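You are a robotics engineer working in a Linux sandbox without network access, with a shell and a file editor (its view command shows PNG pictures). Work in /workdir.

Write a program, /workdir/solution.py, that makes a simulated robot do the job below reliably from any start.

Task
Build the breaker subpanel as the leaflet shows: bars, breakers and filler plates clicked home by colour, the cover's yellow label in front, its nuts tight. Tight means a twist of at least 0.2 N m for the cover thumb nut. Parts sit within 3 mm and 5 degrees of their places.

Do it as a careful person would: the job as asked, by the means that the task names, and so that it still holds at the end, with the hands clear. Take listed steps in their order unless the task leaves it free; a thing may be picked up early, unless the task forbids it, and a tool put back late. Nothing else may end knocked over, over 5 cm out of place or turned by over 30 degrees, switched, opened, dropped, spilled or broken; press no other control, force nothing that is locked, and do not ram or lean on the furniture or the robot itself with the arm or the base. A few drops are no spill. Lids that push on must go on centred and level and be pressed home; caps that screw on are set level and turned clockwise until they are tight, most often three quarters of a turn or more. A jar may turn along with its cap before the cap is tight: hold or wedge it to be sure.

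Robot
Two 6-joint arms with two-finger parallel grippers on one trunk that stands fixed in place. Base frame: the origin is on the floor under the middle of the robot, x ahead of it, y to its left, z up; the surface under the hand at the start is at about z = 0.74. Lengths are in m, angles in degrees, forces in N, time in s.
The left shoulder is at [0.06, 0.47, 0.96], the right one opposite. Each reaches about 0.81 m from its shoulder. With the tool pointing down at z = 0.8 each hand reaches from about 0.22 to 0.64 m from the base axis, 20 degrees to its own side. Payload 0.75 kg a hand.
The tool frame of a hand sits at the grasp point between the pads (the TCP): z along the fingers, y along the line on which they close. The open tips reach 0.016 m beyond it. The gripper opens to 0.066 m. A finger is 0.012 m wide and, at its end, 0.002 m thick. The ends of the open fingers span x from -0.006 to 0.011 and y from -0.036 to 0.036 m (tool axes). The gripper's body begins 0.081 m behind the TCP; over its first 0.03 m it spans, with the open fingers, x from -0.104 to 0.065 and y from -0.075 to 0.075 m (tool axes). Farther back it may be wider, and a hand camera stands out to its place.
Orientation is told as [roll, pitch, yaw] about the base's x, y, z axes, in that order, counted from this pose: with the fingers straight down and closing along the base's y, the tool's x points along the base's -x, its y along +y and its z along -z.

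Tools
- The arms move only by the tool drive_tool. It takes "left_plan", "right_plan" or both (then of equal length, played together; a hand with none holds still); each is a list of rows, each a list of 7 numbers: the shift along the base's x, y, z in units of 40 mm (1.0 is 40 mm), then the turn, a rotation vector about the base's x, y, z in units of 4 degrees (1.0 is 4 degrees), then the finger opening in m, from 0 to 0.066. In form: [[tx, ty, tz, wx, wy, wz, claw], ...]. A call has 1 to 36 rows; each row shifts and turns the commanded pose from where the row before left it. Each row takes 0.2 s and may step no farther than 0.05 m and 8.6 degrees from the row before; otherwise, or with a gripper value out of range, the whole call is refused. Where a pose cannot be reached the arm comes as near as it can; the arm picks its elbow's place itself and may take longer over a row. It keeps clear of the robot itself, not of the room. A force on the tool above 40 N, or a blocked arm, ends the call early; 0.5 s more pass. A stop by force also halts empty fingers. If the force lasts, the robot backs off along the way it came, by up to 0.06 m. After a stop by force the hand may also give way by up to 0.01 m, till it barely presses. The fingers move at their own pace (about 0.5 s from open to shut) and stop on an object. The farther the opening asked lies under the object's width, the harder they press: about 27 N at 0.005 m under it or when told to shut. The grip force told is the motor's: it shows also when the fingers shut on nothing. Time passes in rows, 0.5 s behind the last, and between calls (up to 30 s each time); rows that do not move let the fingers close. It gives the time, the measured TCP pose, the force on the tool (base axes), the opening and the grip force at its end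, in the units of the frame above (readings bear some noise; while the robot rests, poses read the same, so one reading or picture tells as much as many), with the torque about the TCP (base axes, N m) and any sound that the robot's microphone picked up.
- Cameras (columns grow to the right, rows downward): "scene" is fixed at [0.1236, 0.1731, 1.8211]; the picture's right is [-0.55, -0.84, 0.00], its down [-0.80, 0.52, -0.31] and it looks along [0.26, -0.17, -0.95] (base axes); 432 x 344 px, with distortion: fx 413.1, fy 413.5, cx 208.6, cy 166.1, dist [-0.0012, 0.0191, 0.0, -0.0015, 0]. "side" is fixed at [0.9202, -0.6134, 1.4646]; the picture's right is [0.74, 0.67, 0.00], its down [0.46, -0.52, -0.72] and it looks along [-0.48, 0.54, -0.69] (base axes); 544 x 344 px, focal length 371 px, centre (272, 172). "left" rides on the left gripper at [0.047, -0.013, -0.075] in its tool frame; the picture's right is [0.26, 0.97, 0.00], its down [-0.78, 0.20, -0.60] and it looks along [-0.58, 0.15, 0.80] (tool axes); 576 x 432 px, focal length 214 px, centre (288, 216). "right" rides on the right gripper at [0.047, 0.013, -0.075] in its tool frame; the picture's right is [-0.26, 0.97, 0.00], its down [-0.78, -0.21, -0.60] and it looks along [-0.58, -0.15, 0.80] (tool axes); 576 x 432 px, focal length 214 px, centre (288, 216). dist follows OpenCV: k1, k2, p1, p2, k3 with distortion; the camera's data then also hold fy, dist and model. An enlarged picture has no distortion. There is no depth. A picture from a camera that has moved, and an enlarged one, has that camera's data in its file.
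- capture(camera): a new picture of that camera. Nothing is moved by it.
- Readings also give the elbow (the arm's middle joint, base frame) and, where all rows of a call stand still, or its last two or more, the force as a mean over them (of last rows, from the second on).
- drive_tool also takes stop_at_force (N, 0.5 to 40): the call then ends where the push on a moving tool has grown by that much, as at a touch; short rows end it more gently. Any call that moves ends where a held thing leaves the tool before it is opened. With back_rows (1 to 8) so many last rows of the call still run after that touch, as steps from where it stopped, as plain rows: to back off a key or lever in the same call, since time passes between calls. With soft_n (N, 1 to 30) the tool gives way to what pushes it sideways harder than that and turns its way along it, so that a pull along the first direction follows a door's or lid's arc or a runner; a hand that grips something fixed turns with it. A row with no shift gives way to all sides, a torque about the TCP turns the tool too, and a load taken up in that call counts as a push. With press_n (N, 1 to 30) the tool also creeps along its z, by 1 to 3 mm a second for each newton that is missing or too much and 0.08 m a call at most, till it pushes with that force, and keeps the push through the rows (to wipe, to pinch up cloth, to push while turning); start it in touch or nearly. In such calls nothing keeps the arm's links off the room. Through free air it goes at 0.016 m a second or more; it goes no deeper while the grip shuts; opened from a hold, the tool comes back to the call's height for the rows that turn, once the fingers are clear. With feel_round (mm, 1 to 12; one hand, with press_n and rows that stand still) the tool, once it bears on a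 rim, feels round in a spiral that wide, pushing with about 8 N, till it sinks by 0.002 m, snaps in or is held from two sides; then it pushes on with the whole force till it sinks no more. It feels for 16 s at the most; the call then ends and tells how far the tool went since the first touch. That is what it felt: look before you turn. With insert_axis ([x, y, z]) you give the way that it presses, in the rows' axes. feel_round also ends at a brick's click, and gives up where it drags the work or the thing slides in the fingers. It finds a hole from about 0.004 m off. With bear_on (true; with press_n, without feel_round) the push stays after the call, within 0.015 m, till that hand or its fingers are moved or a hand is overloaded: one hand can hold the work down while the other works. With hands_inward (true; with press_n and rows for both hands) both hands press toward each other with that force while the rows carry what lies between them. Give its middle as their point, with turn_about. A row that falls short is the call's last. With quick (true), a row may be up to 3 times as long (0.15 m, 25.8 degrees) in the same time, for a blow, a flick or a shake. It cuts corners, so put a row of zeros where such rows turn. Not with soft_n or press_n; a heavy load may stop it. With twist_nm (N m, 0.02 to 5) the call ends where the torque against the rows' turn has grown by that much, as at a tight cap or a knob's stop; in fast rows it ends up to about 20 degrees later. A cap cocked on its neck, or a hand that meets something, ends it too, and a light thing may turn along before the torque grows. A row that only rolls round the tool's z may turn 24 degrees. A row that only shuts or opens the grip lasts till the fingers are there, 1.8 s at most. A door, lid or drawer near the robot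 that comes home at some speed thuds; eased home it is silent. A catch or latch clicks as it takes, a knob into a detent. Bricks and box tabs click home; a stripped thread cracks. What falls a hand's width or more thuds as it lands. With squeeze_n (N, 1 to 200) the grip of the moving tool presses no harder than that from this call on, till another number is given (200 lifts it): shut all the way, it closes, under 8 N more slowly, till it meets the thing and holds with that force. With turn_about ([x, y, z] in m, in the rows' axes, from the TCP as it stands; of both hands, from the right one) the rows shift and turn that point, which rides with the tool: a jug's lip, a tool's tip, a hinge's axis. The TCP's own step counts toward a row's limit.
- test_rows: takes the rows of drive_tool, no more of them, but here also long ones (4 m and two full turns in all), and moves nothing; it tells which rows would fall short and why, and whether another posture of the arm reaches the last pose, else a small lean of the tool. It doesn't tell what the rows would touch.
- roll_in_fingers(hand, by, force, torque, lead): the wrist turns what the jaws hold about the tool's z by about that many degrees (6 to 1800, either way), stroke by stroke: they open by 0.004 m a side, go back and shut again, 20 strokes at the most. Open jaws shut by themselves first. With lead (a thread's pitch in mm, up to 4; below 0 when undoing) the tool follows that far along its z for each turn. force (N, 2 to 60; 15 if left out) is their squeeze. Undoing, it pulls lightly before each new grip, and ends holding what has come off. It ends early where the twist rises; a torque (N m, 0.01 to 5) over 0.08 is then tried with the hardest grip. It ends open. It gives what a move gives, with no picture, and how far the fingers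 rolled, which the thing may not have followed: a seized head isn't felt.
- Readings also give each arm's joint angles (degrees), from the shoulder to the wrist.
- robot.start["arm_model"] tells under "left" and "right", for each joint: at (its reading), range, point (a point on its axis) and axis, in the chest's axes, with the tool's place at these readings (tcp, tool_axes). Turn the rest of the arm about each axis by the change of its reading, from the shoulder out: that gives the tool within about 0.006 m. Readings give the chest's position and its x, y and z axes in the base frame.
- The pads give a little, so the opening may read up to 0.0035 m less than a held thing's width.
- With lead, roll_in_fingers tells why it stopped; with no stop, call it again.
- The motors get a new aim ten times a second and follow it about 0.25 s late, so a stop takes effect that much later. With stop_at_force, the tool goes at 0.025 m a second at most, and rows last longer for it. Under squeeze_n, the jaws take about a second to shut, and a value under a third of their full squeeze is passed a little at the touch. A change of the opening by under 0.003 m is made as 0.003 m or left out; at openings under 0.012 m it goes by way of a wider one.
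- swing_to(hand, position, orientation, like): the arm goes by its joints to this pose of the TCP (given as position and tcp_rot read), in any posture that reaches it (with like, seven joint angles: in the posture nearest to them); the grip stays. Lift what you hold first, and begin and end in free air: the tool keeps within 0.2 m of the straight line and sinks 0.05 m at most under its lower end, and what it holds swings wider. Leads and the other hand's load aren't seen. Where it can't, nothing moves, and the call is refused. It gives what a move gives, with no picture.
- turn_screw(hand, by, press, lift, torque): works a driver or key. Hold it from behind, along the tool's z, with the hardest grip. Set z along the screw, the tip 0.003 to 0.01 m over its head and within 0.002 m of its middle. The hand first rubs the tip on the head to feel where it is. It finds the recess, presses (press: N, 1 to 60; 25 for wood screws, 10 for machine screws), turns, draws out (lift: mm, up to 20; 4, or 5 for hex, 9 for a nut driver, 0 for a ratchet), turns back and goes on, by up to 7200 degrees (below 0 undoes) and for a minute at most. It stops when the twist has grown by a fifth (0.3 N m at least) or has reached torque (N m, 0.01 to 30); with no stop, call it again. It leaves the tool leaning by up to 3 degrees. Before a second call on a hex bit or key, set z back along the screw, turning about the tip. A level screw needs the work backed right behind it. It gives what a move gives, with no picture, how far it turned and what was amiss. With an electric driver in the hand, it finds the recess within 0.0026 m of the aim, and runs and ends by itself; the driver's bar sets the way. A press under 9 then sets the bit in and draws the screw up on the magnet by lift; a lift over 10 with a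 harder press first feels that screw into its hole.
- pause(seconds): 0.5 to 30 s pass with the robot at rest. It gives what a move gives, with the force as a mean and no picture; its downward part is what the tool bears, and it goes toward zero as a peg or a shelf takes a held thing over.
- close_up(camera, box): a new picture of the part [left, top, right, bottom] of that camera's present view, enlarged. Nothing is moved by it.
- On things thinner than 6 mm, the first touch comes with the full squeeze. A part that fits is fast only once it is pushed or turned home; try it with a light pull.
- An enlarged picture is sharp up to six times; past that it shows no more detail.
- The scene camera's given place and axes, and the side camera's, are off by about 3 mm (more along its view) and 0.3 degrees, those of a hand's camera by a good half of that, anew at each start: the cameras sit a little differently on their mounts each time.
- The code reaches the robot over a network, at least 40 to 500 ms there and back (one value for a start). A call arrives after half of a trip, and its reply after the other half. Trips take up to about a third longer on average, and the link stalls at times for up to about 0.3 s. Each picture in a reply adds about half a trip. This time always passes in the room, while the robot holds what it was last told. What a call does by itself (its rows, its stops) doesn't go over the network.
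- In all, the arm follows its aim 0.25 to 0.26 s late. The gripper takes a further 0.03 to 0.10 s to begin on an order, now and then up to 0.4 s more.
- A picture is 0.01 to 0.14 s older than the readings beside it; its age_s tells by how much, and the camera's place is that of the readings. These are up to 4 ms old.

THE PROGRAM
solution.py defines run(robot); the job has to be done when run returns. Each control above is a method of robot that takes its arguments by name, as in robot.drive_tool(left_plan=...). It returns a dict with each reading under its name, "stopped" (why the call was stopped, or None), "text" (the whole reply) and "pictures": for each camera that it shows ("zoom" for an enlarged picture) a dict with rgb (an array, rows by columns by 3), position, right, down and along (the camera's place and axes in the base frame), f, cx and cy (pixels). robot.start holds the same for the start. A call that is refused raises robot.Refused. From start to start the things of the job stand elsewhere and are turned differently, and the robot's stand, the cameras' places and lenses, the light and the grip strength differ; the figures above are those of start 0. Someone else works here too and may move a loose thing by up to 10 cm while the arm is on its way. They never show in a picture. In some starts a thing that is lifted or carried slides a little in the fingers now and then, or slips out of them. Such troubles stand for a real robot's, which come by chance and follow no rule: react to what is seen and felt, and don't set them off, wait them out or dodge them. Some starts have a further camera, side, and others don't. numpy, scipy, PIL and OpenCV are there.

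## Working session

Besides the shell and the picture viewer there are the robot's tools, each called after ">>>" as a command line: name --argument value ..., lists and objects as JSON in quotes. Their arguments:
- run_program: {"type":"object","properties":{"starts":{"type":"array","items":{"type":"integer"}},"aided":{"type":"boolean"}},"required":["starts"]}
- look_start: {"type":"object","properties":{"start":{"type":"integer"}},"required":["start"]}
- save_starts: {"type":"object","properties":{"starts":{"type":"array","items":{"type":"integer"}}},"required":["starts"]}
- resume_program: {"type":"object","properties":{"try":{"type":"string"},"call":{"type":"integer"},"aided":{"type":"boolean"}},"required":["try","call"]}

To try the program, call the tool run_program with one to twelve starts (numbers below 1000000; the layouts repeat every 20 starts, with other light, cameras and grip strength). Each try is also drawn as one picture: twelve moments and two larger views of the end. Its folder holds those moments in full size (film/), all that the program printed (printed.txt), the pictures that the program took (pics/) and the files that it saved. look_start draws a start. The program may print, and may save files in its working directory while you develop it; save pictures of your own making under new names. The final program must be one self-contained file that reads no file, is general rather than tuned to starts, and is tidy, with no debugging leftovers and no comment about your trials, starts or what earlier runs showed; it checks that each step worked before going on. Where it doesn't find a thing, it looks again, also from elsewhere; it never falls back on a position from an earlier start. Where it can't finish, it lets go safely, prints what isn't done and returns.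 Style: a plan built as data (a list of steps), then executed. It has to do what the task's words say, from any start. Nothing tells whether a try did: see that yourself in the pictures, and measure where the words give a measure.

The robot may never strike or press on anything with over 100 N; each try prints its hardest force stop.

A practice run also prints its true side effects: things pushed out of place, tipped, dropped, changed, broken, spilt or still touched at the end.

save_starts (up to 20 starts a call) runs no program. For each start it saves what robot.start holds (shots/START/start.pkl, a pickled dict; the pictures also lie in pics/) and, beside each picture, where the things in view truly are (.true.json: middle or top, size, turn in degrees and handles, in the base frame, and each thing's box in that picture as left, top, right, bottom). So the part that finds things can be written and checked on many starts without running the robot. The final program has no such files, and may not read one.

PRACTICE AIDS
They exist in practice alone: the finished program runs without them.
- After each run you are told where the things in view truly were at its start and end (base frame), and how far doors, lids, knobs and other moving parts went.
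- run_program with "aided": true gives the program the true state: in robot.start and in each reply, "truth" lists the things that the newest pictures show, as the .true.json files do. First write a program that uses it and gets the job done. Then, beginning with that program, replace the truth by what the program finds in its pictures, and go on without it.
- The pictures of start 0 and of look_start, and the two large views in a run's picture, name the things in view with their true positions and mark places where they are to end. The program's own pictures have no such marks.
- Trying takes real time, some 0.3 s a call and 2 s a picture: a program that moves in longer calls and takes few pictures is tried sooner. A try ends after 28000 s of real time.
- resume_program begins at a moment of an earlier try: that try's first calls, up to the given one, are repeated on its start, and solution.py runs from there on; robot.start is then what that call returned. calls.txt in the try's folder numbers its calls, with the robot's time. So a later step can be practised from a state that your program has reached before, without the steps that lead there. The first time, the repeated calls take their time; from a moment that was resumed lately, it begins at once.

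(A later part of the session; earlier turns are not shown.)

```bash
cd /workdir && ls && wc -l src/*.py
```

```text
__pycache__
ba.py
ba1.pkl
ba2.pkl
build.py
cal15.pkl
cal16.pkl
cal19.pkl
cal3.pkl
dev1.py
dev2.py
dev3.py
dev4.py
dev5.py
devtools.py
dv.py
lg.sh
lib0.py
lib1.py
lib2.py
lib3.py
lib5.py
mont.py
o1.txt
o15.txt
o16.txt
o19.txt
o2.txt
o3.txt
pics
pm.py
pm2.py
runs
shots
show.py
solution.py
src
src_022
src_023
src_024
src_026
start0
survey.py
t1.py
t10.py
t11.py
t12.py
t13.py
t14.py
t15.py
t16.py
t17.py
t17.sh
t18.py
t19.py
t2.py
t20.py
t21.py
t22.py
t23.py
t24.py
t25.py
t26.py
t27.py
t28.py
t29.py
t3.py
t30.py
t31.py
t32.py
t33.py
t34.py
t35.py
t36.py
t37.py
t4.py
t5.py
t6.py
t7.py
t8.py
t9.py
v
   80 src/a_head.py
   79 src/b_solids.py
  205 src/c_vision.py
   65 src/d_chain.py
  165 src/e_models.py
  266 src/f_survey.py
  274 src/g_hand.py
  239 src/h_plan.py
  589 src/i_job.py
 1962 total
```

```bash
cd /workdir && cat src/h_plan.py
```

```text
# ---------------------------------------------------------------- grasps, and routes from one grasp to the next

REACH, FULL_REACH, CARRY = 0.596, 0.603, 0.092
LEANS, TILTS = (-50, -40, -25, -10, 0, 10, 20, 30, 35, 40, 45, 50, 55, 60), (-20, -12, 12, 20)


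@cache
def gripper_points(opening):
    """Points on the gripper in the tool's frame: on the fingers' ends, and on the rest."""
    def shell(corners, steps):
        low, high = corners.reshape(2, 4, 3)
        rings = low + np.linspace(0, 1, steps[0])[:, None, None] * (high - low)
        shares = np.linspace(0, 1, steps[1], endpoint=False)[:, None, None, None]
        return (rings + shares * (np.roll(rings, -1, 1) - rings)).reshape(-1, 3)
    fingers = np.vstack([shell(solid.corners, (11, 4) if k % 3 == 0 else (3, 4)) for k, solid in enumerate(finger_model(opening))])
    body = [block((-28, 32), (-76, 76), (-111, -81), BLACK), block((32, 66), (-28, 28), (-97, -70), BLACK),
            block((-105, -28), (-27, 27), (-150, -100), BLACK), block((-30, 45), (-35, 35), (-215, -111), BLACK)]
    ends = fingers[:, 2] > -0.02
    return fingers[ends], np.vstack([fingers[~ends], *[shell(solid.corners, (2, 7)) for solid in body]])


class Relief:
    """The height of everything on the bench, millimetre by millimetre, widened by margins of some millimetres."""
    CORNER, SHAPE, MARGINS = np.array([-0.6, -0.8]), (1000, 1600), (0, 2, 4, 8)

    def __init__(self, parts, base):
        heights = np.full(self.SHAPE, -BOARD_THICK * MM, np.float32)
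        stand = block((-300, 205), (-620, 620), (0, 835), BLACK)
        leaflet = block((190, 400), (-400, 400), (0, 260), BLACK)
        pairs = placed([*BOX, *BENCH, leaflet], np.eye(4)) + solids_of(p for p in parts if not p.tumbled) + [(stand, base)]
        for corners in sorted((apply(T, solid.corners) for solid, T in pairs), key=lambda c: c[:, 2].max()):
            cv2.fillConvexPoly(heights, cv2.convexHull(self.cells(corners)[:, ::-1].copy()), float(corners[:, 2].max()))
        for part in (part for part in parts if part.tumbled):
            cells, eye = self.cells(apply(part.T, part.corners)), part.middle * [1, 1, 0] + 10 * Z
            cells = np.stack(np.meshgrid(*map(np.arange, cells.min(0), cells.max(0))), -1).reshape(-1, 2)
            depth = cast(eye, np.insert(cells * MM + self.CORNER, 2, 0, axis=1) - eye, placed(part.solids, part.T))[0]
            heights[tuple(cells.T)] = np.maximum(heights[tuple(cells.T)], 10 - 10 * depth)
        self.heights = {m: cv2.dilate(heights, cv2.getStructuringElement(cv2.MORPH_ELLIPSE, (2 * m + 1,) * 2))
                        for m in self.MARGINS}

    def cells(self, points):
        return np.rint((points[:, :2] - self.CORNER) / MM).astype(np.int32)

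    def under(self, points, margin=0):
        return self.heights[margin][tuple(np.clip(self.cells(points), 0, np.array(self.SHAPE) - 1).T)]

    def room(self, points, margin=0):
        return (points[:, 2] - self.under(points, margin)).min()

    def crowding(self, T, opening):
        """The cost of having the gripper here: none with room to spare, infinite if it would touch something."""
        ends, rest = [apply(T, points) for points in gripper_points(opening)]
        if self.room(ends, 2) < 0.5 * MM or self.room(rest, 4) < 4 * MM:
            return np.inf
        return 1.5 * (self.room(ends, 4) < 0.5 * MM) + 1.5 * (self.room(rest, 8) < 8 * MM)


class Grasp:
    """A tool pose in a part's frame: the tips lie `depth` past a point, closing along one axis and leaning about it.

    Next to a wall the hand may take the part with a sideways `tilt`; the part then turns square to the pads.
    """

    def __init__(self, point, closing, down, lean, depth, width, cost, spare, tilt=0):
        self.T, self.taking = [pose(np.array(point) * MM, np.stack([np.cross(closing, down), closing, down], 1)
                                    @ turn(X, angle) @ turn(Y, -lean)) @ pose(Z * depth * MM - TIP) for angle in (0, tilt)]
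        self.point, self.cost, self.tilt = point, cost + abs(tilt), abs(tilt)
        self.width, self.opening, self.release = width, min(width + spare, WIDEST), width + 6


@cache
def grasps(kind):
    def family(point, closing, down, depth, width, cost=0.0, leans=LEANS, spare=13, tilts=(0,)):
        return [Grasp(point, closing, down, lean, depth, width, cost, spare, tilt) for lean in leans for tilt in tilts]

    def both_ways(point, closing, *rest, **more):
        return family(point, closing, *rest, **more) + family(point, -closing, *rest, **more)

    erecting = (-70, -60, -50, -45, -40, -30, 30, 40, 45, 50, 60, 70)
    if kind == "breaker":
        across = [g for s in BOTH for angle, width in ((14, 13.4), (34, 14.3))
                  for g in family((0, 0, 66), turn(Z, angle * s) @ Y, -Z, 4, width, 5, LEANS[7:])]
        return (family((0, 0, 66), Y, -Z, 4, 12) + across + family((0, 0, 52.5), X, -Z, 4, 43.4, 1, erecting + (0, 15))
                + [g for s in BOTH for g in both_ways((13 * s, 3, 29), Z, -Y, 5, 57.6, 4, leans=(0, 25))])
    if kind == "main":
        return (family((0, 0, 66), Y, -Z, 4, 38.1) + family((0, 0, 52.5), X, -Z, 4, 43.4, 1, erecting + (0, 15))
                + [g for s in BOTH for g in both_ways((13 * s, 15, 29), Z, -Y, 5, 57.6, 4, leans=(0, 25))])
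    if kind == "bar":
        return (family((0, 0, 10.5), Y, -Z, 1, 12.3) + [g for s in BOTH for g in family((30 * s, 0, 10.5), Y, -Z, 1, 12.3, 6, (0,), 8)]
                + [g for x in (-35, 0, 35) for g in both_ways((x, 0, 8), Z, -Y, 1, 16.3, 0, (-20, 0, 20), 9)]
                + family((0, 0, 10.5), Y, -Z, 1, 12.3, 0, (-20, 0, 20), 8, TILTS)
                + both_ways((0, 0, 8), Z, -Y, 1, 16.3, 0, (-20, 0, 20), 8, TILTS))
    if kind == "nut":
        return family((0, 0, 10), Y, -Z, 4, 25.6, leans=LEANS[4:])
    if kind == "filler":
        return family((0, 0, 26.3), Y, -Z, 4, 11.8) + family((0, 0, 26), X, -Z, 4, 31.4, 3)
    if kind == "cover":
        return both_ways((0, 0, 1), X, -Z, 6, 39.2, spare=9)
    return family((0, 0, 12), Y, -Z, 4, 11.7)


def strain(hand, T, reach=REACH):
    """How awkward a tool pose is for the arm: infinite if it can't take it."""
    stretch = hand.stretch(T)
    if stretch > reach or T[2, 2] > -0.3:
        return np.inf
    q, limits = hand.inverse(T), hand.chain.limits
    spare = np.degrees(np.minimum(q - limits[:, 0], limits[:, 1] - q)).min()
    if spare < 2.3 or q[4] < 0.3:
        return np.inf
    return np.sum(np.square([max(stretch - 0.55, 0) / 0.02, max(8 - spare, 0) / 4, degrees_apart(T[:3, 2], -Z) / 29,
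                             q[3] / 1.6, q[5] / 2.5]))


def lifted(part, T):
    """How far a part at this pose must rise to pass over everything."""
    return Z * max(CARRY - apply(T, part.corners)[:, 2].min(), 0.04)


class Stop:
    """A pose that a part passes on its route: on the bench, or in the air between a `giver` and the other hand."""

    def __init__(self, part, T, relief, cost=0.0, giver=None):
        self.part, self.T, self.relief, self.cost, self.giver = part, T, relief, cost, giver
        self.rise, self.middle, self.known = lifted(part, T), Part(part.kind, part.colour, T).middle, {}

    def suits(self, hand, grasp, putting):
        """A bar is given by one end from its side, and taken by the middle from its top."""
        if not self.giver:
            return True
        if putting:
            return hand is self.giver and grasp.T[1, 2] < -0.9 and abs(grasp.point[0]) > 0
        return hand is not self.giver and grasp.T[2, 2] < -0.97 and grasp.point[0] == 0

    def best(self, hand, grasp, putting):
        """The cost of holding the part here with this grasp, and the best of its equal poses for that."""
        key = hand, grasp, putting
            self.known[key] = np.inf, None
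            for S in symmetries(self.part.kind) if self.suits(*key) else ():
                tool = self.T @ S @ (grasp.T if putting else grasp.taking)
                cost = strain(hand, tool)
                if cost < self.known[key][0] and strain(hand, shifted(tool, self.rise), FULL_REACH) < np.inf:
                    openings = grasp.width + 2, grasp.release if putting else grasp.opening
                    cost += self.cost + max(self.relief.crowding(tool, opening) for opening in openings)
                    if cost < self.known[key][0]:
                        self.known[key] = cost, self.T @ S


# One hand takes the part at one pose and puts it at another, which is one of the equal poses of a stop.
Hop = namedtuple("Hop", "hand grasp start end stop")


def free_stops(part, relief):
    """Poses on free stretches of the board, between the arms and near the part, for setting it down on the way."""
    spots = []
    for x in (-0.19, -0.175, -0.16, -0.145, -0.12, -0.06, 0.0):
        for y in np.arange(-0.44, 0.37, 0.04):
            stops = []
            for rest, period in rests(part.kind, part.colour)[:1 if part.upright else 2]:
                corners = apply(rest, part.corners)
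                low, high = corners.min(0), corners.max(0)
                foot = np.stack(np.meshgrid(*np.linspace(low, high, 9).T[:2], 0), -1).reshape(-1, 3) - (low + high) / 2
                for yaw in range(0, period, 30):
                    spot = pose((x, y, 0), turn(Z, yaw))
                    free = relief.under(apply(spot, foot), 8).max() < MM
                    if free and relief.under(apply(spot, foot * 0.6)).min() > -MM:
                        T = spot @ shifted(rest, -(low + high) / 2 * [1, 1, 0])
                        stops.append(Stop(part, T, relief, 3 * np.linalg.norm(spot[:2, 3] - part.middle[:2])))
            if stops:
                spots.append((np.array([x, y]), stops))
    chosen = []
    for centre, count in (((-0.17, 0.0), 10), (part.middle[:2], 18)):
        for place, stops in sorted(spots, key=lambda spot: np.linalg.norm(spot[0] - centre)):
            if len(chosen) < count and all(np.linalg.norm(place - other) > 0.029 for other, _ in chosen):
                chosen.append((place, stops))
    return [stop for _, stops in chosen for stop in stops]


def meetings(part, hands, relief):
    """Poses in front of the box at which a lying bar, rolled half way up, can pass from hand to hand."""
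    return [Stop(part, pose((-0.17, y, 0.11), turn(Z, facing + yaw) @ turn(X, 45)), relief, 0, giver)
            for giver, facing in zip(hands, (0, 180)) for y in (-0.08, 0, 0.08) for yaw in (-25, 0, 25)
            if part.kind == "bar" and not part.upright]


def turned(nut, yaw):
    return pose(nut.T[:3, 3], turn(Z, yaw))


def stroke(hand, nut, relief):
    """How well this hand turns the nut, with the grasp and the run of headings (clockwise) that serve best."""
    runs = [(-np.inf, None, [])]
    for grasp in grasps("nut"):
        run, last = [], None
        for yaw in np.arange(720, 0, -7.5):
            T = turned(nut, yaw) @ grasp.T
            q = hand.inverse(T)
            able = strain(hand, T) + relief.crowding(T, grasp.opening) < np.inf
            run = run + [yaw] if able and run and np.abs(q - last).max() < 0.5 else [yaw] * int(able)
            last = q
            if len(run) > 2:
                runs.append((min(len(run) * 7.5, 240) - degrees_apart(T[:3, 2], -Z), grasp, run))
    worth, grasp, run = max(runs, key=lambda way: way[0] + len(way[2]) / 1000)
    spare = max(len(run) - 33, 0) // 2
    return worth, hand, grasp, run[spare:len(run) - spare]


HOP_COST = 9.0


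def route(start, ends, hands, most):
    """The cost of the cheapest route of at most so many hops from a stop to one of the ends, and its first hop."""
    part, relief = start.part, start.relief
    options = [(hand, grasp) for hand in hands for grasp in grasps(part.kind)]
    reached, stops, best = [(0.0, start, None)], None, (np.inf, None)
    for hops in range(1, most + 1):
        holding = []
        for hand, grasp in options:
            cost, T, first = min(((sum_ + stop.best(hand, grasp, False)[0], stop.best(hand, grasp, False)[1], first)
                                  for sum_, stop, first in reached), key=lambda way: way[0], default=(np.inf, None, None))
            if cost < np.inf:
                holding.append((cost + HOP_COST + grasp.cost + hand.shunned[grasp], hand, grasp, T, first))
        for (cost, hand, grasp, T, first), end in product(holding, ends):
            more, there = end.best(hand, grasp, True)
            if cost + 2 * more < best[0] and not (end.T[2, 3] > 0 and grasp.point[0]):
                best = cost + 2 * more, first or Hop(hand, grasp, T, there, end)
        if hops == most or not holding or best[0] < min(way[0] for way in holding) + HOP_COST + 8:
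            break
        stops, reached = stops or free_stops(part, relief) + meetings(part, hands, relief), []
        for stop in stops:
            cost, hand, grasp, T, first = min(holding, key=lambda way: way[0] + stop.best(way[1], way[2], True)[0])
            more, there = stop.best(hand, grasp, True)
            if more < np.inf:
                reached.append((cost + more, stop, first or Hop(hand, grasp, T, there, stop)))
    return best
```

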